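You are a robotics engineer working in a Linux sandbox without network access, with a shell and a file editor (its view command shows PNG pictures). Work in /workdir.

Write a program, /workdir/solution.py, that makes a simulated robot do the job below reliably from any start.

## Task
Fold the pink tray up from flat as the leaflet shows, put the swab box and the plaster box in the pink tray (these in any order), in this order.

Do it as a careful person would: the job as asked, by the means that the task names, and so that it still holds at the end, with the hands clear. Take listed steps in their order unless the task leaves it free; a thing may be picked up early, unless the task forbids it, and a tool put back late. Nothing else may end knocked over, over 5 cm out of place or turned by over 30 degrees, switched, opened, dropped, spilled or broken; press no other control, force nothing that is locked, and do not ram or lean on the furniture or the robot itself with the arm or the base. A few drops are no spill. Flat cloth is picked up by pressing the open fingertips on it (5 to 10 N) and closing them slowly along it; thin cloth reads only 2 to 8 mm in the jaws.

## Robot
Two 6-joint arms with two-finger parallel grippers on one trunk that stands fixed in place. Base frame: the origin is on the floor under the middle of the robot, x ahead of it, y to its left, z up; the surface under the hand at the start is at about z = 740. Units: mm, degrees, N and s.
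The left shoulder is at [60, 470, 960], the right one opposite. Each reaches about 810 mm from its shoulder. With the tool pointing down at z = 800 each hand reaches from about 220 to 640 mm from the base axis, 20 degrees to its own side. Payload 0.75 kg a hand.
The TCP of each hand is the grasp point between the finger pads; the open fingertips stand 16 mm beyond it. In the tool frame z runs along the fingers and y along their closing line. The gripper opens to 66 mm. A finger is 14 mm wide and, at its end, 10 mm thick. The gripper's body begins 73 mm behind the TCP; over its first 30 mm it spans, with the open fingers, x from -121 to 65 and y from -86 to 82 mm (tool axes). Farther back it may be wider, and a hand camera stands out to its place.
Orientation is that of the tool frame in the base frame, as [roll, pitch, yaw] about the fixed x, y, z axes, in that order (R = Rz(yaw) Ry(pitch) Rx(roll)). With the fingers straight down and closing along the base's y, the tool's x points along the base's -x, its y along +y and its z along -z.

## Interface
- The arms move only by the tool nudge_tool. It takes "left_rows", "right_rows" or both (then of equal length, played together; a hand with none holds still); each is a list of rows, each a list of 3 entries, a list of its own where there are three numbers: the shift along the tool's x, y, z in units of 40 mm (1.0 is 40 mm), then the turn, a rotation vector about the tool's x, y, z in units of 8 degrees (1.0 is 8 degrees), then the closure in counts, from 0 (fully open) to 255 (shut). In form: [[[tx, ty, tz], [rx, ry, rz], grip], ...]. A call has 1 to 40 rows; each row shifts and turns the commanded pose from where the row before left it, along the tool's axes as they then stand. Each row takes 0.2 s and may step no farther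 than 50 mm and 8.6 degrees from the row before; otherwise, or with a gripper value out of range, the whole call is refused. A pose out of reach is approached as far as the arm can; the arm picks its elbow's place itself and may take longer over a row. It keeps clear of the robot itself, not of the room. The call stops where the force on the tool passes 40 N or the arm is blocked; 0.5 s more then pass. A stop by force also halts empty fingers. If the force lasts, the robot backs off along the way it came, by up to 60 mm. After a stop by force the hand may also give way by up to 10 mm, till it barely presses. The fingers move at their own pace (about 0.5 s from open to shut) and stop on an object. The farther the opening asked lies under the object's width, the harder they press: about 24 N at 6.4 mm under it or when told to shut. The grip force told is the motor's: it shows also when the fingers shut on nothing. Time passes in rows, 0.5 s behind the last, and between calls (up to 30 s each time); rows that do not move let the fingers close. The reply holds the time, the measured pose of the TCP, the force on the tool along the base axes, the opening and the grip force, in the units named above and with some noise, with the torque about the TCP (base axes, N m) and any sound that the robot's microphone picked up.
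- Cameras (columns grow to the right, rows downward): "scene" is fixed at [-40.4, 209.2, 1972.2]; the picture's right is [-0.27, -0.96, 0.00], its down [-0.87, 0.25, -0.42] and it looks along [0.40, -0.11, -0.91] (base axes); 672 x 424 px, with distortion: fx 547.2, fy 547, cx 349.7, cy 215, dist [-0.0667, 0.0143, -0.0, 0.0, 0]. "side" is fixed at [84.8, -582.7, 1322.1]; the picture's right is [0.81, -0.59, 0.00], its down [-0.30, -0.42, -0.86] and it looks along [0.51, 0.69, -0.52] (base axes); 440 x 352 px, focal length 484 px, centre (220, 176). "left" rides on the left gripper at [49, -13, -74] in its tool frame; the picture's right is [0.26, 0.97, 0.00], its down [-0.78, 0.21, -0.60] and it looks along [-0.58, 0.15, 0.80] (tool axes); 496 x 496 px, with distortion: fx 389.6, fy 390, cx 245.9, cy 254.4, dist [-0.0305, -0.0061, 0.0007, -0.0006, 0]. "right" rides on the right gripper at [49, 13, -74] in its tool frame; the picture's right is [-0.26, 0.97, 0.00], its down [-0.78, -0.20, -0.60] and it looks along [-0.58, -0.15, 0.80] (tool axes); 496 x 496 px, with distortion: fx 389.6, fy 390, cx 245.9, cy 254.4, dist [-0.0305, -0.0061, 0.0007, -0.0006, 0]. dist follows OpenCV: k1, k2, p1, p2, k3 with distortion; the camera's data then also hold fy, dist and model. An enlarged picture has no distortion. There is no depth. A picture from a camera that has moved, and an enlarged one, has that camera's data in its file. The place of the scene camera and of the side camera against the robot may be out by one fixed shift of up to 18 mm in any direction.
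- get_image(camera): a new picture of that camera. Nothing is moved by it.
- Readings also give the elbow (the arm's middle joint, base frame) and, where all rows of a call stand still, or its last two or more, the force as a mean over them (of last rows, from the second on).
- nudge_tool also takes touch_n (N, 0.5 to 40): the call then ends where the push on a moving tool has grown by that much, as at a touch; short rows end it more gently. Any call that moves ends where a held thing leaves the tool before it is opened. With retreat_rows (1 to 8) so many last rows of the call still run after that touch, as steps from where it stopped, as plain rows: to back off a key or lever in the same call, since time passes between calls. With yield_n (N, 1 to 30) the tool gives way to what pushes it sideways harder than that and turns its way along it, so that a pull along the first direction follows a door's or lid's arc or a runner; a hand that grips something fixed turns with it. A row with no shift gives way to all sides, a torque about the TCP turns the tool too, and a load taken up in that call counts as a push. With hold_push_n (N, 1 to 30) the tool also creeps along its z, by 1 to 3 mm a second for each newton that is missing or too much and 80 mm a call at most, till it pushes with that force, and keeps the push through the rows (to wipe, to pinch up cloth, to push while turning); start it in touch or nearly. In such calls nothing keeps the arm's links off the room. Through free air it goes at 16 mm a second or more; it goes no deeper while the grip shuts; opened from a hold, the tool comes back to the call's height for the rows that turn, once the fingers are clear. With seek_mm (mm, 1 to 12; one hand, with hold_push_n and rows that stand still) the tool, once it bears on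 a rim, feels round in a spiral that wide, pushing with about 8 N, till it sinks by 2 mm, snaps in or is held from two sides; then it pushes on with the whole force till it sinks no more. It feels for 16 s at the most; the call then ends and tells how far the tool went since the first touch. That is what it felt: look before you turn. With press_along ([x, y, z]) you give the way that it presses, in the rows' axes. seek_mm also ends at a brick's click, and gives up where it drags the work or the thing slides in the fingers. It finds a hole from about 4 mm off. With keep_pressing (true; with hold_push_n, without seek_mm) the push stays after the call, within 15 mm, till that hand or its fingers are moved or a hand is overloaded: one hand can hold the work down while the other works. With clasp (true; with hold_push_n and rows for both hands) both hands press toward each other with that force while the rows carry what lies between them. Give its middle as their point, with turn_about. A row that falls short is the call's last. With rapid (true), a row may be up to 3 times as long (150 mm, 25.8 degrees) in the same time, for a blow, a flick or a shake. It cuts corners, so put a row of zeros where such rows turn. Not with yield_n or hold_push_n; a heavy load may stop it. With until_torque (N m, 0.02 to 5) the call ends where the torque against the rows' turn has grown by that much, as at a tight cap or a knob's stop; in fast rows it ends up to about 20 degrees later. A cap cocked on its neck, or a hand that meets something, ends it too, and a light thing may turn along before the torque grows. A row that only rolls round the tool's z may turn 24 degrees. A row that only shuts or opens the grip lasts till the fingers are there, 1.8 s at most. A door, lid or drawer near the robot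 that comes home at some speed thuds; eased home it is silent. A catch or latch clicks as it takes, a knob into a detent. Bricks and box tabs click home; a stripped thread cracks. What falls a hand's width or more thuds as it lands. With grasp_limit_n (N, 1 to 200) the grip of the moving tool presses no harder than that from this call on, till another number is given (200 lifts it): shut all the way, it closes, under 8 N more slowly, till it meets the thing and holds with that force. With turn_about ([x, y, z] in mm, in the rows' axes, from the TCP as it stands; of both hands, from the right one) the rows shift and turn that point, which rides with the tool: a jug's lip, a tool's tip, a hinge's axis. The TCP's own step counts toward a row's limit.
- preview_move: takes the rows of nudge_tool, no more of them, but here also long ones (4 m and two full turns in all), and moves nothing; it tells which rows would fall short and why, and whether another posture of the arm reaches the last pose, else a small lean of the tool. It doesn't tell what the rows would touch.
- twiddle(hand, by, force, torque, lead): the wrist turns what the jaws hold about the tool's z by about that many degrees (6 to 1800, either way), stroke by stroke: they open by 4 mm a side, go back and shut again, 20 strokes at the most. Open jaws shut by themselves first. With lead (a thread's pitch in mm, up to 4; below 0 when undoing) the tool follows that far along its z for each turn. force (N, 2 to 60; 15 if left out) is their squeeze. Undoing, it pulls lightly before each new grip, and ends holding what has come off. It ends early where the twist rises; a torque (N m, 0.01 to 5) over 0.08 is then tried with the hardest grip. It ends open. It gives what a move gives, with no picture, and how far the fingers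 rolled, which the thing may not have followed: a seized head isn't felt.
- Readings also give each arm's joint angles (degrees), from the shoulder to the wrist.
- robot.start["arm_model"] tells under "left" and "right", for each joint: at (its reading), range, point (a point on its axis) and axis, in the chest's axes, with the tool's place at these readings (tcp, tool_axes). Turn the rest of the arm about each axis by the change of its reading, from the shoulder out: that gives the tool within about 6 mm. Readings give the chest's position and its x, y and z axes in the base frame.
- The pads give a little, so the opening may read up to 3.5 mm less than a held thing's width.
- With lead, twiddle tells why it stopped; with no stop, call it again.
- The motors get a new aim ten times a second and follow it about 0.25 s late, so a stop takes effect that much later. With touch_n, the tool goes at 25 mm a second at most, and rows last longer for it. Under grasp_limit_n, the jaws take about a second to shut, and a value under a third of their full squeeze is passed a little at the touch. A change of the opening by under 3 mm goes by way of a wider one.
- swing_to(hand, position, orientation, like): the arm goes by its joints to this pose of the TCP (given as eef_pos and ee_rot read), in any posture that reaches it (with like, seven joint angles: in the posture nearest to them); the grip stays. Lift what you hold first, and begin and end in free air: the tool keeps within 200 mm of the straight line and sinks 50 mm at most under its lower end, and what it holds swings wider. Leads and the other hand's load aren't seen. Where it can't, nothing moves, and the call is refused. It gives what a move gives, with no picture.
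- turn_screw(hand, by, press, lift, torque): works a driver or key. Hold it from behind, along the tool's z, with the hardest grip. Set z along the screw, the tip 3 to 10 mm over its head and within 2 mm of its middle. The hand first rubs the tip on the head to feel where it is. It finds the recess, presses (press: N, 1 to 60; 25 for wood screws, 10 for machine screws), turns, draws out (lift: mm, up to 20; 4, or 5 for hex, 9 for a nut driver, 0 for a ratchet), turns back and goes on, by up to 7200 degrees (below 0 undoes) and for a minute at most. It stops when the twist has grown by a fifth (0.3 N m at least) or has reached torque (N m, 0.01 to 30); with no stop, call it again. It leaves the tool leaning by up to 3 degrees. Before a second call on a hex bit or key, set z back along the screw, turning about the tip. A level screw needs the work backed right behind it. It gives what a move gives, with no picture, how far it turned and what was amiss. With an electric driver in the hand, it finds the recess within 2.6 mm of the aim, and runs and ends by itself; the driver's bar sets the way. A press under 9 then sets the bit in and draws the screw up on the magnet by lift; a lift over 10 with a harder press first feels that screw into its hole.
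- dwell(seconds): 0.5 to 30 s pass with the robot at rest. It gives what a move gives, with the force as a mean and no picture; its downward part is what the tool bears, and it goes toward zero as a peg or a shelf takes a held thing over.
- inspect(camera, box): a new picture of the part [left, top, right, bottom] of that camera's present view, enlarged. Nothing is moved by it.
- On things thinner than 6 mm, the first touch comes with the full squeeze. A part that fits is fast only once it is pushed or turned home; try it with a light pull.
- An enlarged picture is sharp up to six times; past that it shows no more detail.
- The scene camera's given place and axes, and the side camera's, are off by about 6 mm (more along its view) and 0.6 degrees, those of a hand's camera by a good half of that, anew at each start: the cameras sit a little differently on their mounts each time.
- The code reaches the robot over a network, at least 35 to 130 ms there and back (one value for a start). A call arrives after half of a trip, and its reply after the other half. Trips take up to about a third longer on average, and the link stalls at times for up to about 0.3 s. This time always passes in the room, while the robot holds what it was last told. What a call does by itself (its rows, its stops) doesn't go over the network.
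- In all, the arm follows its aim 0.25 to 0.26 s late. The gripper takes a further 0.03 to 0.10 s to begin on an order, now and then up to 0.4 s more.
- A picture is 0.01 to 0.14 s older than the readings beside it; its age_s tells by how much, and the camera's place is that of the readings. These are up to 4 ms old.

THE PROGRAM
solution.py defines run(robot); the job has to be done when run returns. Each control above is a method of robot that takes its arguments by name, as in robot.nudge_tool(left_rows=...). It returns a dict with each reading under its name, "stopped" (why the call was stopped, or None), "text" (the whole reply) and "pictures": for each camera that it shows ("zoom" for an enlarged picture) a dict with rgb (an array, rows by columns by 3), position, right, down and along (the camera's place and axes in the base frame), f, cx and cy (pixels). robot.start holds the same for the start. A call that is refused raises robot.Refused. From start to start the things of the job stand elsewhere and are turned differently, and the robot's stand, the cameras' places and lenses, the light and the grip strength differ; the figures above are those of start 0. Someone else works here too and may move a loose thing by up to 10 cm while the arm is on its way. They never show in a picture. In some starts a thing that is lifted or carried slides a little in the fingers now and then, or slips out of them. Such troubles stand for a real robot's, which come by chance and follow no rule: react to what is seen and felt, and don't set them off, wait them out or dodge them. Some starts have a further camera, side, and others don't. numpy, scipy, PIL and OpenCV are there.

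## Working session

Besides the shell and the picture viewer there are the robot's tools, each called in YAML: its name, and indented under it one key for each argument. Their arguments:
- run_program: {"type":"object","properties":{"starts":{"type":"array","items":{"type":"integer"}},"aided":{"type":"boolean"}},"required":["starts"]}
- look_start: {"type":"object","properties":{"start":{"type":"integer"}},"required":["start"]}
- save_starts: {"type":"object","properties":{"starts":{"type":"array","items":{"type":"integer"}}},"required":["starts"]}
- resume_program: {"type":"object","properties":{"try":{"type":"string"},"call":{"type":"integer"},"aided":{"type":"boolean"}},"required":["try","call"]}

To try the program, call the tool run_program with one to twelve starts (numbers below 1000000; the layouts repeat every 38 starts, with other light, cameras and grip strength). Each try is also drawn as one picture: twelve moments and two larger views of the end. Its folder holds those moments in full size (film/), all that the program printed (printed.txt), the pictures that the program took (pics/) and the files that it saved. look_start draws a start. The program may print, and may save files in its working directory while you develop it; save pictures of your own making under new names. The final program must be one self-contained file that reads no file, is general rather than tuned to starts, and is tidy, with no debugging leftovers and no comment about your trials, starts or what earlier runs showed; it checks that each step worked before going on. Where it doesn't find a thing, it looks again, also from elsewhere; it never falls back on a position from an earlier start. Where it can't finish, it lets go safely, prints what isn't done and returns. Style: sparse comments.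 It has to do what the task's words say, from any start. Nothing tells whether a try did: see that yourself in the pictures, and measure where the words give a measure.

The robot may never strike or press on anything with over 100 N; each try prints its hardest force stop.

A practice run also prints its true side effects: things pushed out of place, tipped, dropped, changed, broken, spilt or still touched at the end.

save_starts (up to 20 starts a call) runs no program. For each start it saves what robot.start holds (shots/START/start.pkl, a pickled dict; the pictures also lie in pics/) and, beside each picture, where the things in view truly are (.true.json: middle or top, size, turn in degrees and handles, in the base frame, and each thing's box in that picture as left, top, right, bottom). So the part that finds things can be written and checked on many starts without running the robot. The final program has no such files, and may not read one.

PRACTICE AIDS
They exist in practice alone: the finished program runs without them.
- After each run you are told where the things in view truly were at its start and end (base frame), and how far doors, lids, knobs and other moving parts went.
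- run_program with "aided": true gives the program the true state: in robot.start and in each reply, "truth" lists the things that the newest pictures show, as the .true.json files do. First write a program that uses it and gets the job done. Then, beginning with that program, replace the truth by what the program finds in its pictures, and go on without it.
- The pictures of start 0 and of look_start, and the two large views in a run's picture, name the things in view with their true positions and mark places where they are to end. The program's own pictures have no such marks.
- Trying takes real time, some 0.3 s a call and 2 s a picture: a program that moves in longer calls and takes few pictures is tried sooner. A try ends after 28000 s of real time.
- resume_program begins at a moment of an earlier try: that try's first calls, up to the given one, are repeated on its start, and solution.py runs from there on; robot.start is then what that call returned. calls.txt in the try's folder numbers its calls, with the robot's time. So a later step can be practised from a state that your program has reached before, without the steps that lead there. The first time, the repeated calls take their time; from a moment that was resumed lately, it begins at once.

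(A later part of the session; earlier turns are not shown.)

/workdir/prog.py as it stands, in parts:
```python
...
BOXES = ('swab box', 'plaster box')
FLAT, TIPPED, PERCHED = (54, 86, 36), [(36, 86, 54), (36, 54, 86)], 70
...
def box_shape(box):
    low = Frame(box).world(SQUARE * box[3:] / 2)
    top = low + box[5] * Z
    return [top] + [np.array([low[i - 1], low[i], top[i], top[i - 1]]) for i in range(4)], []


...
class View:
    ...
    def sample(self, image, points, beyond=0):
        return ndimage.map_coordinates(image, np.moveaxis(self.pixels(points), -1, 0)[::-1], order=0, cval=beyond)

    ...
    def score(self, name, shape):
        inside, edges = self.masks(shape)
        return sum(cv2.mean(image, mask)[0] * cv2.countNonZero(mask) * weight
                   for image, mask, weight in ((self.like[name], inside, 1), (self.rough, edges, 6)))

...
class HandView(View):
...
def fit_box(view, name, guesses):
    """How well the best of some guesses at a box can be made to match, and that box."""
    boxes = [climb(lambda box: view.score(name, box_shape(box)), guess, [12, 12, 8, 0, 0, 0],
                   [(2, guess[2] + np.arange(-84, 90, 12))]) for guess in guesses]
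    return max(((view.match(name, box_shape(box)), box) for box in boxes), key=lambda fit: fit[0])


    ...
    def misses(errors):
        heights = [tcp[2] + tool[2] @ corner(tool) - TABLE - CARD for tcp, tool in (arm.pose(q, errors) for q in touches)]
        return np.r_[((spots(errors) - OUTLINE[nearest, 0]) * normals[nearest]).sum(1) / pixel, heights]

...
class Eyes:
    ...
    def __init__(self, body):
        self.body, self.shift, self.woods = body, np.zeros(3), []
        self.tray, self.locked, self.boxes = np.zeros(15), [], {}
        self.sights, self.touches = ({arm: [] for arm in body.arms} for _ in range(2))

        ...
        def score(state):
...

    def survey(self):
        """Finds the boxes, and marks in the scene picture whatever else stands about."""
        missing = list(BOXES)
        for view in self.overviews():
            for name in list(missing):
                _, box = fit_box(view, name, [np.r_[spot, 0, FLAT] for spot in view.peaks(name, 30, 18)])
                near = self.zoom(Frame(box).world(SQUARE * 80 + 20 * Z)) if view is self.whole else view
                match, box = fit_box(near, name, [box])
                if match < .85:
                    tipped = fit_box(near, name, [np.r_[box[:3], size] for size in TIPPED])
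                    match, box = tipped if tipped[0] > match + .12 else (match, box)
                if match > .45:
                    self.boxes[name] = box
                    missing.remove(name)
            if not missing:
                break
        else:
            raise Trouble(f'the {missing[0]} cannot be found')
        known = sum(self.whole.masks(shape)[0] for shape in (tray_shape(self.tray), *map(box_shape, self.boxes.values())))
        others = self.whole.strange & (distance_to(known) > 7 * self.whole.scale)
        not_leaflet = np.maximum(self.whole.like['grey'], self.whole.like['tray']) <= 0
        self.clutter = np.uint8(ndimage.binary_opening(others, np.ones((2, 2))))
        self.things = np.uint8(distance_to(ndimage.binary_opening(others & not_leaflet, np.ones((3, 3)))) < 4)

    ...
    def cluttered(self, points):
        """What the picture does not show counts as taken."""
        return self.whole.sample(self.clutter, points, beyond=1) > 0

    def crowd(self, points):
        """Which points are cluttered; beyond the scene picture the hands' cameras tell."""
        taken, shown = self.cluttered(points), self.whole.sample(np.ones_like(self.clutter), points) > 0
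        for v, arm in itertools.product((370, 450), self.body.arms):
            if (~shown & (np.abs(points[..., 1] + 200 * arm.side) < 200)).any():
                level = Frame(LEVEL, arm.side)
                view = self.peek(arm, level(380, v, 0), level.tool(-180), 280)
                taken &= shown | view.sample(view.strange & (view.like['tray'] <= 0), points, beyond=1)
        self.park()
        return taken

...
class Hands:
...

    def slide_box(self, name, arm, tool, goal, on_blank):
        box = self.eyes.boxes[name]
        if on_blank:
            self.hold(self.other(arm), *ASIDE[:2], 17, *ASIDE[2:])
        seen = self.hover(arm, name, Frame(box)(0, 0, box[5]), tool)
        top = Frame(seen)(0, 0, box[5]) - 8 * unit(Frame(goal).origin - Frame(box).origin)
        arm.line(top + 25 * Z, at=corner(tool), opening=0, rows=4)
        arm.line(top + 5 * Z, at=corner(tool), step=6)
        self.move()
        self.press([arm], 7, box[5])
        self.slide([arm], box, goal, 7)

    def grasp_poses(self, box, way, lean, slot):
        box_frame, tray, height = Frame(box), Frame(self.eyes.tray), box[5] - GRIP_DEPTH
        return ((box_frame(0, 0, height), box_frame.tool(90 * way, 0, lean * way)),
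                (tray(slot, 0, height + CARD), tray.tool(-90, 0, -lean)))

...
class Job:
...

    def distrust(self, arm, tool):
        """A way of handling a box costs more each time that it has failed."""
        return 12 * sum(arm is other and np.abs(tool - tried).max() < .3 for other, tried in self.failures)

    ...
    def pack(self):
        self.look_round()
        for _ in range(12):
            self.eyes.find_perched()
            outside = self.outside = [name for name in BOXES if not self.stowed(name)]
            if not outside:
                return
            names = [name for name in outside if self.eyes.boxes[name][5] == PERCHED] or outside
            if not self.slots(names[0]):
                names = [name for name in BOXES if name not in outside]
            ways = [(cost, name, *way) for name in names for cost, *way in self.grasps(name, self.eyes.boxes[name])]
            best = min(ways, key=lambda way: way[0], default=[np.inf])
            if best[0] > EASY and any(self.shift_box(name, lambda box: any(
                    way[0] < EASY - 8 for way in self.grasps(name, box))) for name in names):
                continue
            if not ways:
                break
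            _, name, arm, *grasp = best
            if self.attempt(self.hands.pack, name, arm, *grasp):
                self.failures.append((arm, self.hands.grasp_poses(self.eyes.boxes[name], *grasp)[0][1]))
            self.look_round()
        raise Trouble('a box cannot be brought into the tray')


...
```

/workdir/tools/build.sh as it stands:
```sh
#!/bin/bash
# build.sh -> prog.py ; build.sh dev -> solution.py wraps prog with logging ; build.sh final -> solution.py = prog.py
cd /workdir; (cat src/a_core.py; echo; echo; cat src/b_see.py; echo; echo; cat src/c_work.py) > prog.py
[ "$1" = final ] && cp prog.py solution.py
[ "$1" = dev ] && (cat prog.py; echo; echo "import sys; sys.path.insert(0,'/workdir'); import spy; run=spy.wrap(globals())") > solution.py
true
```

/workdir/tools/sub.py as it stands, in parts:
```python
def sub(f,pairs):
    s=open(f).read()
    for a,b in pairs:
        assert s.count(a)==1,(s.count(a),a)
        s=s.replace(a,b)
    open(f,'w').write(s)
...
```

View /workdir/view/m.png

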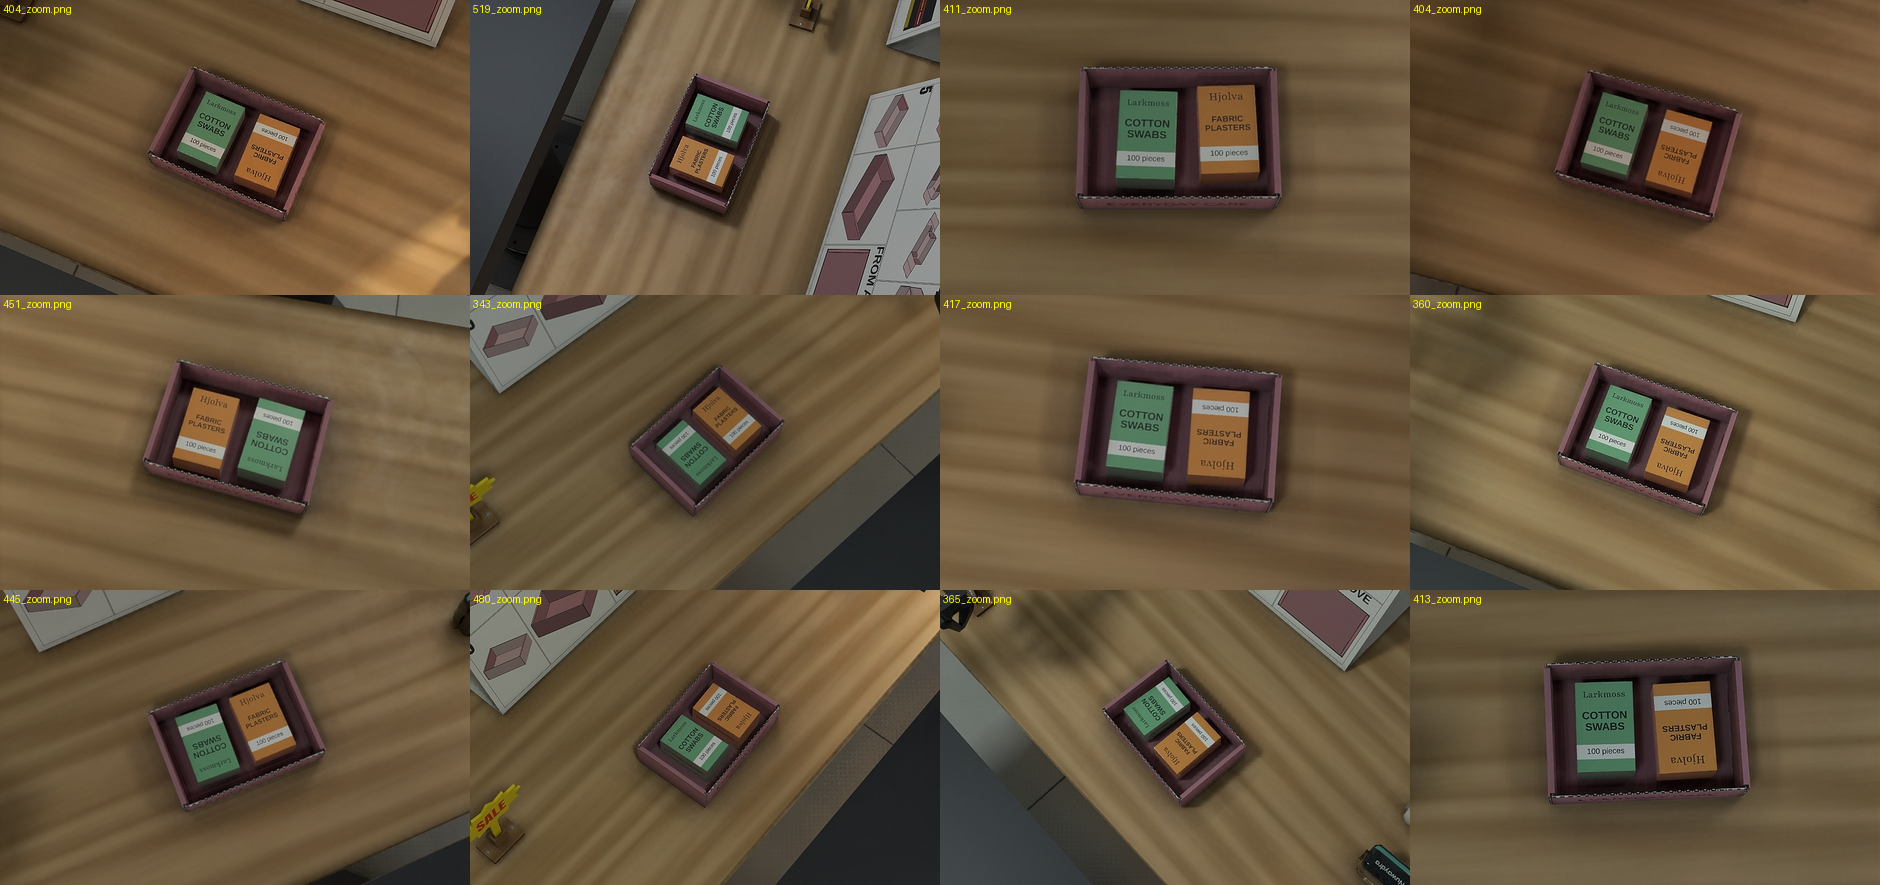

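```bash
cd /workdir && python - <<'E'
import sys; sys.path.insert(0,'tools')
from sub import sub
sub('src/b_see.py',[
("""        self.tray, self.locked, self.boxes = np.zeros(15), [], {}
""","""        self.tray, self.locked, self.boxes, self.misses = np.zeros(15), [], {}, dict.fromkeys(BOXES, 0)
"""),
("""    def survey(self):
""","""    def fit_lying(self, view, name, guess):
        \"\"\"A box counts as tipped only where that fits clearly better, and less readily once a hand has missed it.\"\"\"
        match, box = fit_box(view, name, [guess])
        if match < .85:
            rival, tipped = fit_box(view, name, [np.r_[box[:3], size] for size in TIPPED])
            fuller = view.score(name, box_shape(tipped)) > view.score(name, box_shape(box))
            if rival > match + .12 and (match < .45 or fuller and rival > match + .12 * (1 + self.misses[name])):
                return rival, tipped
        return match, box

    def survey(self):
"""),
("""                match, box = fit_box(near, name, [box])
                if match < .85:
                    tipped = fit_box(near, name, [np.r_[box[:3], size] for size in TIPPED])
                    match, box = tipped if tipped[0] > match + .12 else (match, box)
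""","""                match, box = self.fit_lying(near, name, box)
"""),
("""        \"\"\"Which points are cluttered; beyond the scene picture the hands' cameras tell.\"\"\"
        taken, shown = self.cluttered(points), self.whole.sample(np.ones_like(self.clutter), points) > 0
""","""        \"\"\"Which points are cluttered, the boxes apart; beyond the scene picture the hands' cameras tell.\"\"\"
        taken, shown = self.cluttered(points), self.whole.sample(np.ones_like(self.clutter), points) > 0
        for box in self.boxes.values():
            taken &= np.linalg.norm(points[..., :2] - box[:2], axis=-1) > 80
"""),
])
sub('src/c_work.py',[
("""    def distrust(self, arm, tool):
""","""    def note_failure(self, name, arm, tool):
        self.failures.append((arm, tool))
        self.eyes.misses[name] += self.eyes.boxes[name][5] != FLAT[2]

    def distrust(self, arm, tool):
"""),
("""on_blank):
                self.failures.append((arm, tool))
""","""on_blank):
                self.note_failure(name, arm, tool)
"""),
("""self.failures.append((arm, self.hands.grasp_poses(self.eyes.boxes[name], *grasp)[0][1]))""",
 """self.note_failure(name, arm, self.hands.grasp_poses(self.eyes.boxes[name], *grasp)[0][1])"""),
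])
E
tools/build.sh; python tools/rebench_t.py 071_start1032 2; echo; awk 'length>124' prog.py | head; diff <(cat state/final_071.py) prog.py; (time python tools/sim.py 6) 2>&1 | tail -8
```

```text
[ 323.024    2.88  -117.2  ] {'swab box': array([532.288,  69.408, -65.408,  54.   ,  86.   ,  36.   ]), 'plaster box': array([ 527.424, -100.64 ,  -88.96 ,   54.   ,   86.   ,   36.   ])}
['/workdir/runs/071_start1032/pics/031_right.png', '/workdir/runs/071_start1032/pics/033_right.png']
6666666666666200000000000000000000000000000000000000000000000000000000000000000000000000000000265655444446666666666666666
-85 8.6 | -75 6.9 | -65 5.5 | -55 4.6 | -45 4.0 | -35 3.7 | -25 3.8 | 20 10.5 | 30 14.1 | 40 18.9 | 50 25.3 | 60 33.8 | 70 45.1 | 80 59.9 | 90 79.4 | 
601c601
<         self.tray, self.locked, self.boxes = np.zeros(15), [], {}
---
>         self.tray, self.locked, self.boxes, self.misses = np.zeros(15), [], {}, dict.fromkeys(BOXES, 0)
721a722,731
>     def fit_lying(self, view, name, guess):
>         """A box counts as tipped only where that fits clearly better, and less readily once a hand has missed it."""
>         match, box = fit_box(view, name, [guess])
>         if match < .85:
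>             rival, tipped = fit_box(view, name, [np.r_[box[:3], size] for size in TIPPED])
>             fuller = view.score(name, box_shape(tipped)) > view.score(name, box_shape(box))
>             if rival > match + .12 and (match < .45 or fuller and rival > match + .12 * (1 + self.misses[name])):
>                 return rival, tipped
>         return match, box
> 
729,732c739
<                 match, box = fit_box(near, name, [box])
<                 if match < .85:
<                     tipped = fit_box(near, name, [np.r_[box[:3], size] for size in TIPPED])
<                     match, box = tipped if tipped[0] > match + .12 else (match, box)
---
>                 match, box = self.fit_lying(near, name, box)
776c783
<         """Which points are cluttered; beyond the scene picture the hands' cameras tell."""
---
>         """Which points are cluttered, the boxes apart; beyond the scene picture the hands' cameras tell."""
777a785,786
>         for box in self.boxes.values():
>             taken &= np.linalg.norm(points[..., :2] - box[:2], axis=-1) > 80
1243a1253,1256
>     def note_failure(self, name, arm, tool):
>         self.failures.append((arm, tool))
>         self.eyes.misses[name] += self.eyes.boxes[name][5] != FLAT[2]
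> 
1317c1330
<                 self.failures.append((arm, tool))
---
>                 self.note_failure(name, arm, tool)
1480c1493
<                 self.failures.append((arm, self.hands.grasp_poses(self.eyes.boxes[name], *grasp)[0][1]))
---
>                 self.note_failure(name, arm, self.hands.grasp_poses(self.eyes.boxes[name], *grasp)[0][1])
6 | bench [374 -56 -90] right shift [4 -3 -23] | fold_wall: a move was cut short (stopped in row 1 (right hand): the force on the tool passed its limit at 40 N | END calls 520 t1253 real 109 cpu 112 clicks 4 | slides 2 drags 1

real	1m49.716s
user	1m50.510s
sys	0m1.811s
```

```bash
cd /workdir && tools/build.sh final && cp -r src state/src_072 && cp solution.py state/final_072.py
```

```text
(no output)
```

run_program:
  starts: [1065,1066,1069,1070,1071,1072,1074,1076,1077,1079,1081,1082]

```text
start 1065: the program ran to its end; ended at 905 s after 342 calls; force stops 0; side effects: none; picture: runs/072_start1065/film.png
truly, at the start (base frame, mm): pink tray middle [359.0, 70.0, 741.0], turned -70.0 degrees; swab box middle [532.0, 4.0, 758.0], turned -9.0 degrees; pink tray inside top [363.0, 71.0, 742.0], turned -70.0 degrees; plaster box middle [559.0, -166.0, 758.0], turned 4.0 degrees; pink tray right inner wall middle [416.0, -86.0, 741.0], turned to 0.0 degrees (shut 90.0, open 0.0); pink tray right wall top middle [407.0, -62.0, 741.0], turned to 0.0 degrees (shut 90.0, open 0.0); pink tray right outer wall middle [399.0, -38.0, 741.0], turned to 0.0 degrees (shut 90.0, open 0.0); pink tray right front ear middle [321.0, -67.0, 741.0], turned to 0.0 degrees (shut 90.0, open 0.0); pink tray right back ear middle [477.0, -10.0, 741.0], turned to 0.0 degrees (shut 90.0, open 0.0); pink tray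 left outer wall middle [320.0, 177.0, 741.0], turned to 0.0 degrees (shut 90.0, open 0.0); pink tray left wall top middle [312.0, 202.0, 741.0], turned to 0.0 degrees (shut 90.0, open 0.0); pink tray left front ear middle [242.0, 149.0, 741.0], turned to 0.0 degrees (shut 90.0, open 0.0); pink tray front wall middle [280.0, 41.0, 741.0], turned to 0.0 degrees (shut 90.0, open 0.0); sale burst middle [480.0, 325.0, 812.0], turned -90.0 degrees; pink tray left inner wall middle [303.0, 225.0, 741.0], turned to 0.0 degrees (shut 90.0, open 0.0); pink tray left back ear middle [398.0, 206.0, 741.0], turned to 0.0 degrees (shut 90.0, open 0.0)
truly, at the end (base frame, mm): pink tray middle [397.0, -30.0, 741.0], turned -88.0 degrees; swab box middle [398.0, 6.0, 760.0], turned 93.0 degrees; pink tray inside top [401.0, -30.0, 742.0], turned -88.0 degrees; plaster box middle [401.0, -69.0, 760.0], turned 94.0 degrees; figure seven tile middle [287.0, 419.0, 776.0], turned -90.0 degrees; figure two tile middle [287.0, 352.0, 776.0], turned -90.0 degrees; yellow lane ticket middle [287.0, -502.0, 766.0], turned -90.0 degrees; black travel pack middle [427.0, -420.0, 776.0], turned 94.0 degrees; sale burst middle [480.0, 325.0, 812.0], turned -90.0 degrees; black lane ticket middle [287.0, -577.0, 766.0], turned -90.0 degrees; yellow travel pack middle [422.0, -535.0, 776.0], turned -85.0 degrees; figure rail middle [392.0, 520.0, 759.0], turned -88.0 degrees; white travel pack middle [532.0, -420.0, 776.0], turned -87.0 degrees; sign foot middle [507.0, 520.0, 754.0], turned -90.0 degrees; blue travel pack middle [527.0, -535.0, 776.0], turned -94.0 degrees; pink tray right front ear middle [365.0, -120.0, 764.0], turned to 89.5 degrees (shut 90.0, open 0.0)
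truly, parts that move: pink tray right inner wall turns from 90 (shut) to 0 (open) degrees: 0 at the start, -1.3 to 107.3 on the way, 92.3 at the end; pink tray right wall top turns from 90 (shut) to 0 (open) degrees: 0 at the start, 0 to 103.2 on the way, 87.4 at the end; pink tray right outer wall turns from 90 (shut) to 0 (open) degrees: 0 at the start, 0 to 90.2 on the way, 89.4 at the end; pink tray right front ear turns from 90 (shut) to 0 (open) degrees: 0 at the start, -75.1 to 166.5 on the way, 89.5 at the end; pink tray right back ear turns from 90 (shut) to 0 (open) degrees: 0 at the start, -72.4 to 169.6 on the way, 89.5 at the end; pink tray left outer wall turns from 90 (shut) to 0 (open) degrees: 0 at the start, 0 to 90.6 on the way, 89.4 at the end; pink tray left wall top turns from 90 (shut) to 0 (open) degrees: 0 at the start, 0 to 104 on the way, 87.9 at the end; pink tray left front ear turns from 90 (shut) to 0 (open) degrees: 0 at the start, -75.1 to 172 on the way, 89.5 at the end
The tray is folded and holds both boxes.

start 1066: the program ran to its end; ended at 901 s after 353 calls; force stops 3, the hardest at 40 N; side effects: none; picture: runs/072_start1066/film.png
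truly, at the start (base frame, mm): pink tray middle [371.0, 73.0, 741.0], turned -122.0 degrees; swab box middle [528.0, -28.0, 758.0], turned 172.0 degrees; pink tray inside top [374.0, 70.0, 742.0], turned -122.0 degrees; plaster box middle [536.0, -208.0, 758.0], turned -13.0 degrees; sale burst middle [480.0, 325.0, 812.0], turned -90.0 degrees; black travel pack middle [427.0, -420.0, 776.0], turned 94.0 degrees; pink tray left front ear middle [360.0, 214.0, 741.0], turned to 0.0 degrees (shut 90.0, open 0.0); pink tray left outer wall middle [431.0, 170.0, 741.0], turned to 0.0 degrees (shut 90.0, open 0.0); pink tray left wall top middle [444.0, 192.0, 741.0], turned to 0.0 degrees (shut 90.0, open 0.0); pink tray left inner wall middle [457.0, 214.0, 741.0], turned to 0.0 degrees (shut 90.0, open 0.0); white travel pack middle [532.0, -420.0, 776.0], turned -87.0 degrees; figure two tile middle [287.0, 352.0, 776.0], turned -90.0 degrees; pink tray front wall middle [299.0, 117.0, 741.0], turned to 0.0 degrees (shut 90.0, open 0.0); pink tray left back ear middle [502.0, 127.0, 741.0], turned to 0.0 degrees (shut 90.0, open 0.0); pink tray right back ear middle [381.0, -69.0, 741.0], turned to 0.0 degrees (shut 90.0, open 0.0); pink tray back wall middle [443.0, 28.0, 741.0], turned to -0.0 degrees (shut 90.0, open 0.0)
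truly, at the end (base frame, mm): pink tray middle [399.0, -31.0, 741.0], turned -91.0 degrees; swab box middle [399.0, -1.0, 760.0], turned 89.0 degrees; pink tray inside top [403.0, -31.0, 742.0], turned -91.0 degrees; plaster box middle [403.0, -72.0, 760.0], turned -90.0 degrees; figure seven tile middle [287.0, 419.0, 776.0], turned -90.0 degrees; figure two tile middle [287.0, 352.0, 776.0], turned -90.0 degrees; figure zero tile middle [287.0, 487.0, 776.0], turned -90.0 degrees; yellow lane ticket middle [287.0, -502.0, 766.0], turned -90.0 degrees; black travel pack middle [427.0, -420.0, 776.0], turned 94.0 degrees; sale burst middle [480.0, 325.0, 812.0], turned -90.0 degrees; figure rail middle [392.0, 520.0, 759.0], turned -88.0 degrees; yellow travel pack middle [422.0, -535.0, 776.0], turned -85.0 degrees; white travel pack middle [532.0, -420.0, 776.0], turned -87.0 degrees; sign foot middle [507.0, 520.0, 754.0], turned -90.0 degrees; blue travel pack middle [527.0, -535.0, 776.0], turned -94.0 degrees; pink tray right wall top middle [398.0, -120.0, 788.0], turned to 88.8 degrees (shut 90.0, open 0.0)
truly, parts that move: pink tray left front ear turns from 90 (shut) to 0 (open) degrees: 0 at the start, -75.1 to 166.2 on the way, 89.5 at the end; pink tray left outer wall turns from 90 (shut) to 0 (open) degrees: 0 at the start, 0 to 90.5 on the way, 89.4 at the end; pink tray left wall top turns from 90 (shut) to 0 (open) degrees: 0 at the start, 0 to 103.9 on the way, 88.1 at the end; pink tray left inner wall turns from 90 (shut) to 0 (open) degrees: 0 at the start, -0.2 to 107.1 on the way, 92.3 at the end; pink tray front wall turns from 90 (shut) to 0 (open) degrees: 0 at the start, 0 to 163.3 on the way, 87.9 at the end; pink tray left back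 ear turns from 90 (shut) to 0 (open) degrees: 0 at the start, -72.7 to 171.7 on the way, 89.5 at the end; pink tray right back ear turns from 90 (shut) to 0 (open) degrees: 0 at the start, -72.7 to 167.8 on the way, 89.5 at the end; pink tray back wall turns from 90 (shut) to 0 (open) degrees: -0 at the start, -0 to 162.3 on the way, 87.9 at the end
drag: a move was cut short (stopped in row 2 (left hand): the force on the tool passed its limit at 40 N (the readings are from after the stop); the commanded pose is now the measured one)
The tray is folded and holds both boxes.

start 1069: the program ran to its end; ended at 1002 s after 369 calls; force stops 6, the hardest at 40 N; side effects: none; picture: runs/072_start1069/film.png
truly, at the start (base frame, mm): pink tray middle [388.0, -109.0, 741.0], turned -85.0 degrees; swab box middle [585.0, 66.0, 758.0], turned -7.0 degrees; pink tray inside top [392.0, -109.0, 742.0], turned -85.0 degrees; plaster box middle [600.0, -97.0, 758.0], turned 158.0 degrees; pink tray right inner wall middle [403.0, -274.0, 741.0], turned to 0.0 degrees (shut 90.0, open 0.0); pink tray right back ear middle [481.0, -216.0, 741.0], turned to 0.0 degrees (shut 90.0, open 0.0); pink tray right wall top middle [401.0, -249.0, 741.0], turned to 0.0 degrees (shut 90.0, open 0.0); black travel pack middle [477.0, -470.0, 776.0], turned 94.0 degrees; pink tray right outer wall middle [398.0, -223.0, 741.0], turned to 0.0 degrees (shut 90.0, open 0.0); white travel pack middle [582.0, -470.0, 776.0], turned -87.0 degrees; pink tray right front ear middle [316.0, -231.0, 741.0], turned to 0.0 degrees (shut 90.0, open 0.0); figure zero tile middle [337.0, 437.0, 776.0], turned -90.0 degrees; pink tray back wall middle [472.0, -102.0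, 741.0], turned to -0.0 degrees (shut 90.0, open 0.0); figure rail middle [442.0, 470.0, 759.0], turned -88.0 degrees; yellow travel pack middle [472.0, -585.0, 776.0], turned -85.0 degrees; pink tray front wall middle [304.0, -117.0, 741.0], turned to 0.0 degrees (shut 90.0, open 0.0)
truly, at the end (base frame, mm): pink tray middle [377.0, -37.0, 741.0], turned -88.0 degrees; swab box middle [380.0, 2.0, 760.0], turned 90.0 degrees; pink tray inside top [381.0, -36.0, 742.0], turned -88.0 degrees; plaster box middle [382.0, -71.0, 760.0], turned 92.0 degrees; figure seven tile middle [337.0, 369.0, 776.0], turned -90.0 degrees; figure zero tile middle [337.0, 437.0, 776.0], turned -90.0 degrees; figure two tile middle [337.0, 302.0, 776.0], turned -90.0 degrees; yellow lane ticket middle [337.0, -552.0, 766.0], turned -90.0 degrees; figure rail middle [442.0, 470.0, 759.0], turned -88.0 degrees; black travel pack middle [477.0, -470.0, 776.0], turned 94.0 degrees; black lane ticket middle [337.0, -628.0, 766.0], turned -90.0 degrees; sale burst middle [530.0, 275.0, 812.0], turned -90.0 degrees; yellow travel pack middle [472.0, -585.0, 776.0], turned -85.0 degrees; pink tray right wall top middle [380.0, -125.0, 788.0], turned to 88.8 degrees (shut 90.0, open 0.0); pink tray right front ear middle [345.0, -127.0, 764.0], turned to 89.5 degrees (shut 90.0, open 0.0); pink tray right outer wall middle [381.0, -127.0, 765.0], turned to 89.4 degrees (shut 90.0, open 0.0)
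truly, parts that move: pink tray right inner wall turns from 90 (shut) to 0 (open) degrees: 0 at the start, -1.6 to 107.9 on the way, 90.3 at the end; pink tray right back ear turns from 90 (shut) to 0 (open) degrees: 0 at the start, -73.2 to 170.2 on the way, 89.5 at the end; pink tray right wall top turns from 90 (shut) to 0 (open) degrees: 0 at the start, 0 to 104.1 on the way, 88.8 at the end; pink tray right outer wall turns from 90 (shut) to 0 (open) degrees: 0 at the start, 0 to 90.6 on the way, 89.4 at the end; pink tray right front ear turns from 90 (shut) to 0 (open) degrees: 0 at the start, -75 to 171.2 on the way, 89.5 at the end; pink tray back wall turns from 90 (shut) to 0 (open) degrees: -0 at the start, -0 to 162.4 on the way, 88 at the end; pink tray front wall turns from 90 (shut) to 0 (open) degrees: 0 at the start, 0 to 163.3 on the way, 87.8 at the end; pink tray left inner wall turns from 90 (shut) to 0 (open) degrees: 0 at the start, -0.4 to 107.3 on the way, 92.6 at the end
drag: a move was cut short (stopped in row 3 (left hand): the force on the tool passed its limit at 40 N (the readings are from after the stop); the commanded pose is now the measured one)
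drag: a move was cut short (stopped in row 2 (left hand): the force on the tool passed its limit at 40 N (the readings are from after the stop); the commanded pose is now the measured one)
The tray is folded and holds both boxes.

start 1070: the program ran to its end; ended at 991 s after 393 calls; force stops 0; side effects: none; picture: runs/072_start1070/film.png
truly, at the start (base frame, mm): pink tray middle [328.0, 20.0, 741.0], turned 63.0 degrees; swab box middle [537.0, 87.0, 758.0], turned -66.0 degrees; pink tray inside top [325.0, 22.0, 742.0], turned 63.0 degrees; plaster box middle [531.0, -84.0, 758.0], turned 91.0 degrees; pink tray left front ear middle [350.0, -120.0, 741.0], turned to 0.0 degrees (shut 90.0, open 0.0); pink tray left outer wall middle [276.0, -82.0, 741.0], turned to 0.0 degrees (shut 90.0, open 0.0); pink tray left wall top middle [264.0, -105.0, 741.0], turned to 0.0 degrees (shut 90.0, open 0.0); pink tray left inner wall middle [253.0, -127.0, 741.0], turned to 0.0 degrees (shut 90.0, open 0.0); pink tray front wall middle [403.0, -18.0, 741.0], turned to 0.0 degrees (shut 90.0, open 0.0); pink tray left back ear middle [202.0, -44.0, 741.0], turned to 0.0 degrees (shut 90.0, open 0.0); pink tray back wall middle [253.0, 59.0, 741.0], turned to -0.0 degrees (shut 90.0, open 0.0); pink tray right back ear middle [306.0, 161.0, 741.0], turned to 0.0 degrees (shut 90.0, open 0.0); sale burst middle [479.0, 325.0, 812.0], turned -90.0 degrees; pink tray right outer wall middle [380.0, 122.0, 741.0], turned to 0.0 degrees (shut 90.0, open 0.0); pink tray right wall top middle [392.0, 145.0, 741.0], turned to 0.0 degrees (shut 90.0, open 0.0); pink tray right inner wall middle [403.0, 168.0, 741.0], turned to 0.0 degrees (shut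 90.0, open 0.0)
truly, at the end (base frame, mm): pink tray middle [410.0, -40.0, 741.0], turned 92.0 degrees; swab box middle [407.0, -4.0, 760.0], turned -88.0 degrees; pink tray inside top [406.0, -41.0, 742.0], turned 92.0 degrees; plaster box middle [411.0, -76.0, 760.0], turned 93.0 degrees; figure seven tile middle [286.0, 420.0, 776.0], turned -90.0 degrees; figure two tile middle [286.0, 353.0, 776.0], turned -90.0 degrees; yellow lane ticket middle [287.0, -502.0, 766.0], turned -90.0 degrees; black travel pack middle [427.0, -420.0, 776.0], turned 94.0 degrees; figure rail middle [392.0, 520.0, 759.0], turned -88.0 degrees; black lane ticket middle [287.0, -577.0, 766.0], turned -90.0 degrees; sale burst middle [479.0, 325.0, 812.0], turned -90.0 degrees; yellow travel pack middle [422.0, -535.0, 776.0], turned -85.0 degrees; white travel pack middle [532.0, -420.0, 776.0], turned -87.0 degrees; pink tray left back ear middle [378.0, -130.0, 764.0], turned to 89.5 degrees (shut 90.0, open 0.0); sign foot middle [507.0, 520.0, 754.0], turned -90.0 degrees; pink tray left wall top middle [413.0, -129.0, 788.0], turned to 88.3 degrees (shut 90.0, open 0.0)
truly, parts that move: pink tray left front ear turns from 90 (shut) to 0 (open) degrees: 0 at the start, -72.7 to 168.4 on the way, 89.5 at the end; pink tray left outer wall turns from 90 (shut) to 0 (open) degrees: 0 at the start, 0 to 90.6 on the way, 89.4 at the end; pink tray left wall top turns from 90 (shut) to 0 (open) degrees: 0 at the start, 0 to 104.6 on the way, 88.3 at the end; pink tray left inner wall turns from 90 (shut) to 0 (open) degrees: 0 at the start, -0.1 to 108.5 on the way, 91.3 at the end; pink tray front wall turns from 90 (shut) to 0 (open) degrees: 0 at the start, 0 to 162.2 on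 the way, 87.7 at the end; pink tray left back ear turns from 90 (shut) to 0 (open) degrees: 0 at the start, -74.8 to 172 on the way, 89.5 at the end; pink tray back wall turns from 90 (shut) to 0 (open) degrees: -0 at the start, -0 to 163.2 on the way, 87.8 at the end; pink tray right back ear turns from 90 (shut) to 0 (open) degrees: 0 at the start, -74.8 to 165.2 on the way, 89.5 at the end
The tray is folded and holds both boxes.

start 1071: the program ran to its end; ended at 950 s after 360 calls; force stops 0; side effects: none; picture: runs/072_start1071/film.png
truly, at the start (base frame, mm): pink tray middle [367.0, -144.0, 741.0], turned -101.0 degrees; swab box middle [546.0, 101.0, 758.0], turned 156.0 degrees; pink tray inside top [371.0, -144.0, 742.0], turned -101.0 degrees; plaster box middle [548.0, -116.0, 758.0], turned -57.0 degrees; black travel pack middle [427.0, -420.0, 776.0], turned 94.0 degrees; pink tray right wall top middle [341.0, -282.0, 741.0], turned to 0.0 degrees (shut 90.0, open 0.0); pink tray right inner wall middle [336.0, -307.0, 741.0], turned to 0.0 degrees (shut 90.0, open 0.0); pink tray right outer wall middle [346.0, -256.0, 741.0], turned to 0.0 degrees (shut 90.0, open 0.0); pink tray right back ear middle [428.0, -272.0, 741.0], turned to 0.0 degrees (shut 90.0, open 0.0); figure rail middle [392.0, 520.0, 759.0], turned -88.0 degrees; pink tray right front ear middle [264.0, -241.0, 741.0], turned to 0.0 degrees (shut 90.0, open 0.0); figure zero tile middle [287.0, 487.0, 776.0], turned -90.0 degrees; white travel pack middle [532.0, -420.0, 776.0], turned -87.0 degrees; pink tray back wall middle [451.0, -160.0, 741.0], turned to -0.0 degrees (shut 90.0, open 0.0); sign foot middle [507.0, 520.0, 754.0], turned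 -90.0 degrees; pink tray front wall middle [284.0, -128.0, 741.0], turned to 0.0 degrees (shut 90.0, open 0.0)
truly, at the end (base frame, mm): pink tray middle [407.0, -57.0, 741.0], turned -91.0 degrees; swab box middle [411.0, -22.0, 760.0], turned -94.0 degrees; pink tray inside top [411.0, -57.0, 742.0], turned -91.0 degrees; plaster box middle [409.0, -95.0, 760.0], turned -92.0 degrees; figure seven tile middle [287.0, 419.0, 776.0], turned -90.0 degrees; figure two tile middle [287.0, 352.0, 776.0], turned -90.0 degrees; figure zero tile middle [287.0, 487.0, 776.0], turned -90.0 degrees; yellow lane ticket middle [287.0, -502.0, 766.0], turned -90.0 degrees; black travel pack middle [427.0, -420.0, 776.0], turned 94.0 degrees; sale burst middle [480.0, 325.0, 812.0], turned -90.0 degrees; black lane ticket middle [287.0, -577.0, 766.0], turned -90.0 degrees; yellow travel pack middle [422.0, -535.0, 776.0], turned -85.0 degrees; figure rail middle [392.0, 520.0, 759.0], turned -88.0 degrees; white travel pack middle [532.0, -420.0, 776.0], turned -87.0 degrees; blue travel pack middle [527.0, -535.0, 776.0], turned -94.0 degrees; sign foot middle [507.0, 520.0, 754.0], turned -90.0 degrees
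truly, parts that move: pink tray right wall top turns from 90 (shut) to 0 (open) degrees: 0 at the start, 0 to 104 on the way, 89.7 at the end; pink tray right inner wall turns from 90 (shut) to 0 (open) degrees: 0 at the start, -1.6 to 107.9 on the way, 89.8 at the end; pink tray right outer wall turns from 90 (shut) to 0 (open) degrees: 0 at the start, 0 to 90.6 on the way, 89.4 at the end; pink tray right back ear turns from 90 (shut) to 0 (open) degrees: 0 at the start, -73.6 to 168 on the way, 89.5 at the end; pink tray right front ear turns from 90 (shut) to 0 (open) degrees: 0 at the start, -74.7 to 172 on the way, 89.5 at the end; pink tray back wall turns from 90 (shut) to 0 (open) degrees: -0 at the start, -0 to 162.6 on the way, 87.9 at the end; pink tray front wall turns from 90 (shut) to 0 (open) degrees: 0 at the start, 0 to 163.1 on the way, 87.8 at the end; pink tray left inner wall turns from 90 (shut) to 0 (open) degrees: 0 at the start, 0 to 108.4 on the way, 92.8 at the end
The tray is folded and holds both boxes.

start 1072: the program ran to its end; ended at 996 s after 375 calls; force stops 0; side effects: none; picture: runs/072_start1072/film.png
truly, at the start (base frame, mm): pink tray middle [354.0, 76.0, 741.0], turned -81.0 degrees; swab box middle [545.0, 64.0, 758.0], turned 47.0 degrees; pink tray inside top [358.0, 76.0, 742.0], turned -81.0 degrees; plaster box middle [553.0, -143.0, 758.0], turned 126.0 degrees; pink tray left outer wall middle [336.0, 189.0, 741.0], turned to 0.0 degrees (shut 90.0, open 0.0); pink tray left wall top middle [332.0, 214.0, 741.0], turned to 0.0 degrees (shut 90.0, open 0.0); pink tray left front ear middle [254.0, 176.0, 741.0], turned to 0.0 degrees (shut 90.0, open 0.0); sale burst middle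 [480.0, 325.0, 812.0], turned -90.0 degrees; pink tray left inner wall middle [328.0, 239.0, 741.0], turned to 0.0 degrees (shut 90.0, open 0.0); pink tray front wall middle [271.0, 62.0, 741.0], turned to 0.0 degrees (shut 90.0, open 0.0); pink tray left back ear middle [418.0, 203.0, 741.0], turned to 0.0 degrees (shut 90.0, open 0.0); pink tray back wall middle [438.0, 89.0, 741.0], turned to -0.0 degrees (shut 90.0, open 0.0); pink tray right front ear middle [290.0, -51.0, 741.0], turned to 0.0 degrees (shut 90.0, open 0.0); pink tray right wall top middle [376.0, -63.0, 741.0], turned to 0.0 degrees (shut 90.0, open 0.0); pink tray right outer wall middle [372.0, -37.0, 741.0], turned to 0.0 degrees (shut 90.0, open 0.0); pink tray right inner wall middle [381.0, -88.0, 741.0], turned to 0.0 degrees (shut 90.0, open 0.0)
truly, at the end (base frame, mm): pink tray middle [405.0, -36.0, 741.0], turned -86.0 degrees; swab box middle [406.0, 0.0, 760.0], turned 93.0 degrees; pink tray inside top [409.0, -35.0, 742.0], turned -86.0 degrees; plaster box middle [410.0, -74.0, 760.0], turned 96.0 degrees; figure seven tile middle [287.0, 419.0, 776.0], turned -90.0 degrees; figure zero tile middle [287.0, 487.0, 776.0], turned -90.0 degrees; figure two tile middle [287.0, 352.0, 776.0], turned -90.0 degrees; yellow lane ticket middle [287.0, -502.0, 766.0], turned -90.0 degrees; black travel pack middle [427.0, -420.0, 776.0], turned 94.0 degrees; figure rail middle [392.0, 520.0, 759.0], turned -88.0 degrees; sale burst middle [480.0, 325.0, 812.0], turned -90.0 degrees; yellow travel pack middle [422.0, -535.0, 776.0], turned -85.0 degrees; white travel pack middle [532.0, -420.0, 776.0], turned -87.0 degrees; pink tray right front ear middle [376.0, -126.0, 764.0],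 turned to 89.5 degrees (shut 90.0, open 0.0); pink tray right wall top middle [411.0, -124.0, 788.0], turned to 87.5 degrees (shut 90.0, open 0.0); sign foot middle [507.0, 520.0, 754.0], turned -90.0 degrees
truly, parts that move: pink tray left outer wall turns from 90 (shut) to 0 (open) degrees: 0 at the start, -0.1 to 90.5 on the way, 89.4 at the end; pink tray left wall top turns from 90 (shut) to 0 (open) degrees: 0 at the start, 0 to 103.6 on the way, 90.1 at the end; pink tray left front ear turns from 90 (shut) to 0 (open) degrees: 0 at the start, -75.2 to 167.1 on the way, 89.5 at the end; pink tray left inner wall turns from 90 (shut) to 0 (open) degrees: 0 at the start, -1.6 to 107.4 on the way, 90.3 at the end; pink tray front wall turns from 90 (shut) to 0 (open) degrees: 0 at the start, 0 to 163.3 on the way, 88.1 at the end; pink tray left back ear turns from 90 (shut) to 0 (open) degrees: 0 at the start, -72.5 to 167.9 on the way, 89.5 at the end; pink tray back wall turns from 90 (shut) to 0 (open) degrees: -0 at the start, -0 to 162.2 on the way, 88 at the end; pink tray right front ear turns from 90 (shut) to 0 (open) degrees: 0 at the start, -75.2 to 169.4 on the way, 89.5 at the end
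The tray is folded and holds both boxes.

start 1074: the program ran to its end; ended at 970 s after 336 calls; force stops 0; side effects: none; picture: runs/072_start1074/film.png
truly, at the start (base frame, mm): pink tray middle [391.0, 129.0, 741.0], turned -95.0 degrees; swab box middle [550.0, 213.0, 758.0], turned 10.0 degrees; pink tray inside top [395.0, 128.0, 742.0], turned -95.0 degrees; plaster box middle [544.0, 72.0, 758.0], turned 67.0 degrees; sale burst middle [480.0, 475.0, 812.0], turned -90.0 degrees; pink tray right inner wall middle [375.0, -36.0, 741.0], turned to 0.0 degrees (shut 90.0, open 0.0); pink tray right wall top middle [378.0, -11.0, 741.0], turned to 0.0 degrees (shut 90.0, open 0.0); pink tray right outer wall middle [380.0, 15.0, 741.0], turned to 0.0 degrees (shut 90.0, open 0.0); pink tray right front ear middle [297.0, 22.0, 741.0], turned to 0.0 degrees (shut 90.0, open 0.0); figure two tile middle [287.0, 502.0, 776.0], turned -90.0 degrees; pink tray left inner wall middle [407.0, 293.0, 741.0], turned to 0.0 degrees (shut 90.0, open 0.0); pink tray right back ear middle [463.0, 6.0, 741.0], turned to 0.0 degrees (shut 90.0, open 0.0); pink tray left wall top middle [404.0, 268.0, 741.0], turned to 0.0 degrees (shut 90.0, open 0.0); figure seven tile middle [287.0, 569.0, 776.0], turned -90.0 degrees; pink tray left outer wall middle [402.0, 242.0, 741.0], turned to 0.0 degrees (shut 90.0, open 0.0); pink tray left front ear middle [319.0, 251.0, 741.0], turned to 0.0 degrees (shut 90.0, open 0.0)
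truly, at the end (base frame, mm): pink tray middle [401.0, 81.0, 741.0], turned -93.0 degrees; swab box middle [405.0, 120.0, 760.0], turned 86.0 degrees; pink tray inside top [405.0, 81.0, 742.0], turned -93.0 degrees; plaster box middle [403.0, 48.0, 760.0], turned 86.0 degrees; black lane ticket middle [287.0, -428.0, 766.0], turned -90.0 degrees; yellow lane ticket middle [287.0, -353.0, 766.0], turned -90.0 degrees; figure two tile middle [287.0, 502.0, 776.0], turned -90.0 degrees; yellow travel pack middle [422.0, -385.0, 776.0], turned -85.0 degrees; sale burst middle [480.0, 475.0, 812.0], turned -90.0 degrees; figure seven tile middle [287.0, 569.0, 776.0], turned -90.0 degrees; black travel pack middle [427.0, -270.0, 776.0], turned 94.0 degrees; blue travel pack middle [527.0, -385.0, 776.0], turned -94.0 degrees; pink tray left wall top middle [406.0, 169.0, 788.0], turned to 89.6 degrees (shut 90.0, open 0.0); figure zero tile middle [287.0, 637.0, 776.0], turned -90.0 degrees; pink tray left front ear middle [370.0, 171.0, 764.0], turned to 89.5 degrees (shut 90.0, open 0.0); pink tray left outer wall middle [406.0, 172.0, 765.0], turned to 89.4 degrees (shut 90.0, open 0.0)
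truly, parts that move: pink tray right inner wall turns from 90 (shut) to 0 (open) degrees: 0 at the start, -0.3 to 107.9 on the way, 90.9 at the end; pink tray right wall top turns from 90 (shut) to 0 (open) degrees: 0 at the start, 0 to 102 on the way, 89.4 at the end; pink tray right outer wall turns from 90 (shut) to 0 (open) degrees: 0 at the start, 0 to 89.9 on the way, 89.4 at the end; pink tray right front ear turns from 90 (shut) to 0 (open) degrees: 0 at the start, -74.4 to 164.6 on the way, 89.5 at the end; pink tray left inner wall turns from 90 (shut) to 0 (open) degrees: 0 at the start, -1.6 to 108.4 on the way, 90 at the end; pink tray right back ear turns from 90 (shut) to 0 (open) degrees: 0 at the start, -72.9 to 166.8 on the way, 89.5 at the end; pink tray left wall top turns from 90 (shut) to 0 (open) degrees: 0 at the start, 0 to 104.6 on the way, 89.6 at the end; pink tray left outer wall turns from 90 (shut) to 0 (open) degrees: 0 at the start, -0.1 to 90.6 on the way, 89.4 at the end
The tray is folded and holds both boxes.

start 1076: the program ran to its end; ended at 848 s after 320 calls; force stops 0; side effects: none; picture: runs/072_start1076/film.png
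truly, at the start (base frame, mm): pink tray middle [389.0, 95.0, 741.0], turned -88.0 degrees; swab box middle [557.0, -110.0, 758.0], turned 163.0 degrees; pink tray inside top [393.0, 96.0, 742.0], turned -88.0 degrees; plaster box middle [548.0, 32.0, 758.0], turned -142.0 degrees; pink tray right inner wall middle [395.0, -70.0, 741.0], turned to 0.0 degrees (shut 90.0, open 0.0); pink tray right wall top middle [394.0, -45.0, 741.0], turned to 0.0 degrees (shut 90.0, open 0.0); pink tray right outer wall middle [393.0, -19.0, 741.0], turned to 0.0 degrees (shut 90.0, open 0.0); black travel pack middle [427.0, -320.0, 776.0], turned 94.0 degrees; pink tray right front ear middle [311.0, -23.0, 741.0], turned to 0.0 degrees (shut 90.0, open 0.0); pink tray right back ear middle [476.0, -16.0, 741.0], turned to 0.0 degrees (shut 90.0, open 0.0); pink tray left outer wall middle [385.0, 210.0, 741.0], turned to 0.0 degrees (shut 90.0, open 0.0); pink tray left wall top middle [384.0, 236.0, 741.0], turned to 0.0 degrees (shut 90.0, open 0.0); pink tray left inner wall middle [383.0, 261.0, 741.0], turned to 0.0 degrees (shut 90.0, open 0.0); sale burst middle [480.0, 425.0, 812.0], turned -90.0 degrees; pink tray left back ear middle [468.0, 213.0, 741.0], turned to 0.0 degrees (shut 90.0, open 0.0); pink tray left front ear middle [302.0, 207.0, 741.0], turned to 0.0 degrees (shut 90.0, open 0.0)
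truly, at the end (base frame, mm): pink tray middle [410.0, 55.0, 741.0], turned -92.0 degrees; swab box middle [409.0, 13.0, 760.0], turned 88.0 degrees; pink tray inside top [414.0, 55.0, 742.0], turned -92.0 degrees; plaster box middle [415.0, 85.0, 760.0], turned -92.0 degrees; yellow lane ticket middle [287.0, -402.0, 766.0], turned -90.0 degrees; black lane ticket middle [287.0, -478.0, 766.0], turned -90.0 degrees; yellow travel pack middle [422.0, -435.0, 776.0], turned -85.0 degrees; sale burst middle [480.0, 425.0, 812.0], turned -90.0 degrees; black travel pack middle [427.0, -320.0, 776.0], turned 94.0 degrees; blue travel pack middle [527.0, -435.0, 776.0], turned -94.0 degrees; white travel pack middle [532.0, -320.0, 776.0], turned -87.0 degrees; figure rail middle [392.0, 620.0, 759.0], turned -88.0 degrees; pink tray left front ear middle [376.0, 144.0, 765.0], turned to 89.5 degrees (shut 90.0, open 0.0); pink tray left wall top middle [412.0, 144.0, 788.0], turned to 87.5 degrees (shut 90.0, open 0.0); pink tray left outer wall middle [412.0, 146.0, 765.0], turned to 89.4 degrees (shut 90.0, open 0.0); pink tray left inner wall middle [412.0, 141.0, 765.0], turned to 92.1 degrees (shut 90.0, open 0.0)
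truly, parts that move: pink tray right inner wall turns from 90 (shut) to 0 (open) degrees: 0 at the start, 0 to 106.8 on the way, 91.5 at the end; pink tray right wall top turns from 90 (shut) to 0 (open) degrees: 0 at the start, 0 to 103.1 on the way, 88.9 at the end; pink tray right outer wall turns from 90 (shut) to 0 (open) degrees: 0 at the start, 0 to 90.5 on the way, 89.4 at the end; pink tray right front ear turns from 90 (shut) to 0 (open) degrees: 0 at the start, -72.9 to 169 on the way, 89.5 at the end; pink tray right back ear turns from 90 (shut) to 0 (open) degrees: 0 at the start, -73.8 to 165.5 on the way, 89.5 at the end; pink tray left outer wall turns from 90 (shut) to 0 (open) degrees: 0 at the start, 0 to 90.6 on the way, 89.4 at the end; pink tray left wall top turns from 90 (shut) to 0 (open) degrees: 0 at the start, 0 to 104.2 on the way, 87.5 at the end; pink tray left inner wall turns from 90 (shut) to 0 (open) degrees: 0 at the start, -0.1 to 107.1 on the way, 92.1 at the end
The tray is folded and holds both boxes.

start 1077: the program ran to its end; ended at 969 s after 367 calls; force stops 0; side effects: none; picture: runs/072_start1077/film.png
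truly, at the start (base frame, mm): pink tray middle [369.0, 39.0, 741.0], turned -67.0 degrees; swab box middle [544.0, 183.0, 758.0], turned -110.0 degrees; pink tray inside top [373.0, 40.0, 742.0], turned -67.0 degrees; plaster box middle [522.0, -125.0, 759.0], turned -160.0 degrees; black lane ticket middle [287.0, -478.0, 766.0], turned -90.0 degrees; pink tray left back ear middle [401.0, 177.0, 741.0], turned to 0.0 degrees (shut 90.0, open 0.0); pink tray left inner wall middle [305.0, 192.0, 741.0], turned to 0.0 degrees (shut 90.0, open 0.0); pink tray left wall top middle [315.0, 168.0, 741.0], turned to 0.0 degrees (shut 90.0, open 0.0); yellow travel pack middle [422.0, -435.0, 776.0], turned -85.0 degrees; sale burst middle [480.0, 425.0, 812.0], turned -90.0 degrees; pink tray left outer wall middle [325.0, 144.0, 741.0], turned to 0.0 degrees (shut 90.0, open 0.0); pink tray left front ear middle [248.0, 113.0, 741.0], turned to -0.0 degrees (shut 90.0, open 0.0); yellow lane ticket middle [287.0, -402.0, 766.0], turned -90.0 degrees; pink tray back wall middle [447.0, 72.0, 741.0], turned to 0.0 degrees (shut 90.0, open 0.0); blue travel pack middle [527.0, -435.0, 776.0], turned -94.0 degrees; figure two tile middle [287.0, 452.0, 776.0], turned -90.0 degrees
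truly, at the end (base frame, mm): pink tray middle [398.0, 45.0, 741.0], turned -92.0 degrees; swab box middle [402.0, 83.0, 760.0], turned 85.0 degrees; pink tray inside top [402.0, 45.0, 742.0], turned -92.0 degrees; plaster box middle [399.0, 6.0, 760.0], turned 89.0 degrees; yellow lane ticket middle [287.0, -402.0, 766.0], turned -90.0 degrees; figure two tile middle [287.0, 452.0, 776.0], turned -90.0 degrees; black lane ticket middle [287.0, -478.0, 766.0], turned -90.0 degrees; figure seven tile middle [287.0, 519.0, 776.0], turned -90.0 degrees; yellow travel pack middle [422.0, -435.0, 776.0], turned -85.0 degrees; sale burst middle [480.0, 425.0, 812.0], turned -90.0 degrees; black travel pack middle [427.0, -320.0, 776.0], turned 94.0 degrees; figure zero tile middle [287.0, 587.0, 776.0], turned -90.0 degrees; blue travel pack middle [527.0, -435.0, 776.0], turned -94.0 degrees; figure rail middle [392.0, 620.0, 759.0], turned -88.0 degrees; white travel pack middle [532.0, -320.0, 776.0], turned -87.0 degrees; pink tray left front ear middle [366.0, 135.0, 765.0], turned to 89.5 degrees (shut 90.0, open 0.0)
truly, parts that move: pink tray left back ear turns from 90 (shut) to 0 (open) degrees: 0 at the start, -73 to 169.3 on the way, 89.5 at the end; pink tray left inner wall turns from 90 (shut) to 0 (open) degrees: 0 at the start, -1.6 to 108.8 on the way, 92.2 at the end; pink tray left wall top turns from 90 (shut) to 0 (open) degrees: 0 at the start, 0 to 103.6 on the way, 87.4 at the end; pink tray left outer wall turns from 90 (shut) to 0 (open) degrees: 0 at the start, -0.1 to 90.5 on the way, 89.4 at the end; pink tray left front ear turns from 90 (shut) to 0 (open) degrees: -0 at the start, -73.6 to 167.5 on the way, 89.5 at the end; pink tray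 back wall turns from 90 (shut) to 0 (open) degrees: 0 at the start, 0 to 162.3 on the way, 87.7 at the end; pink tray front wall turns from 90 (shut) to 0 (open) degrees: -0 at the start, -0 to 162.7 on the way, 86.6 at the end; pink tray right outer wall turns from 90 (shut) to 0 (open) degrees: -0 at the start, -0 to 90.5 on the way, 89.4 at the end
slide_box: the fingers do not feel what they should press on
The tray is folded and holds both boxes.

start 1079: the program ran to its end; ended at 991 s after 377 calls; force stops 0; side effects: none; picture: runs/072_start1079/film.png
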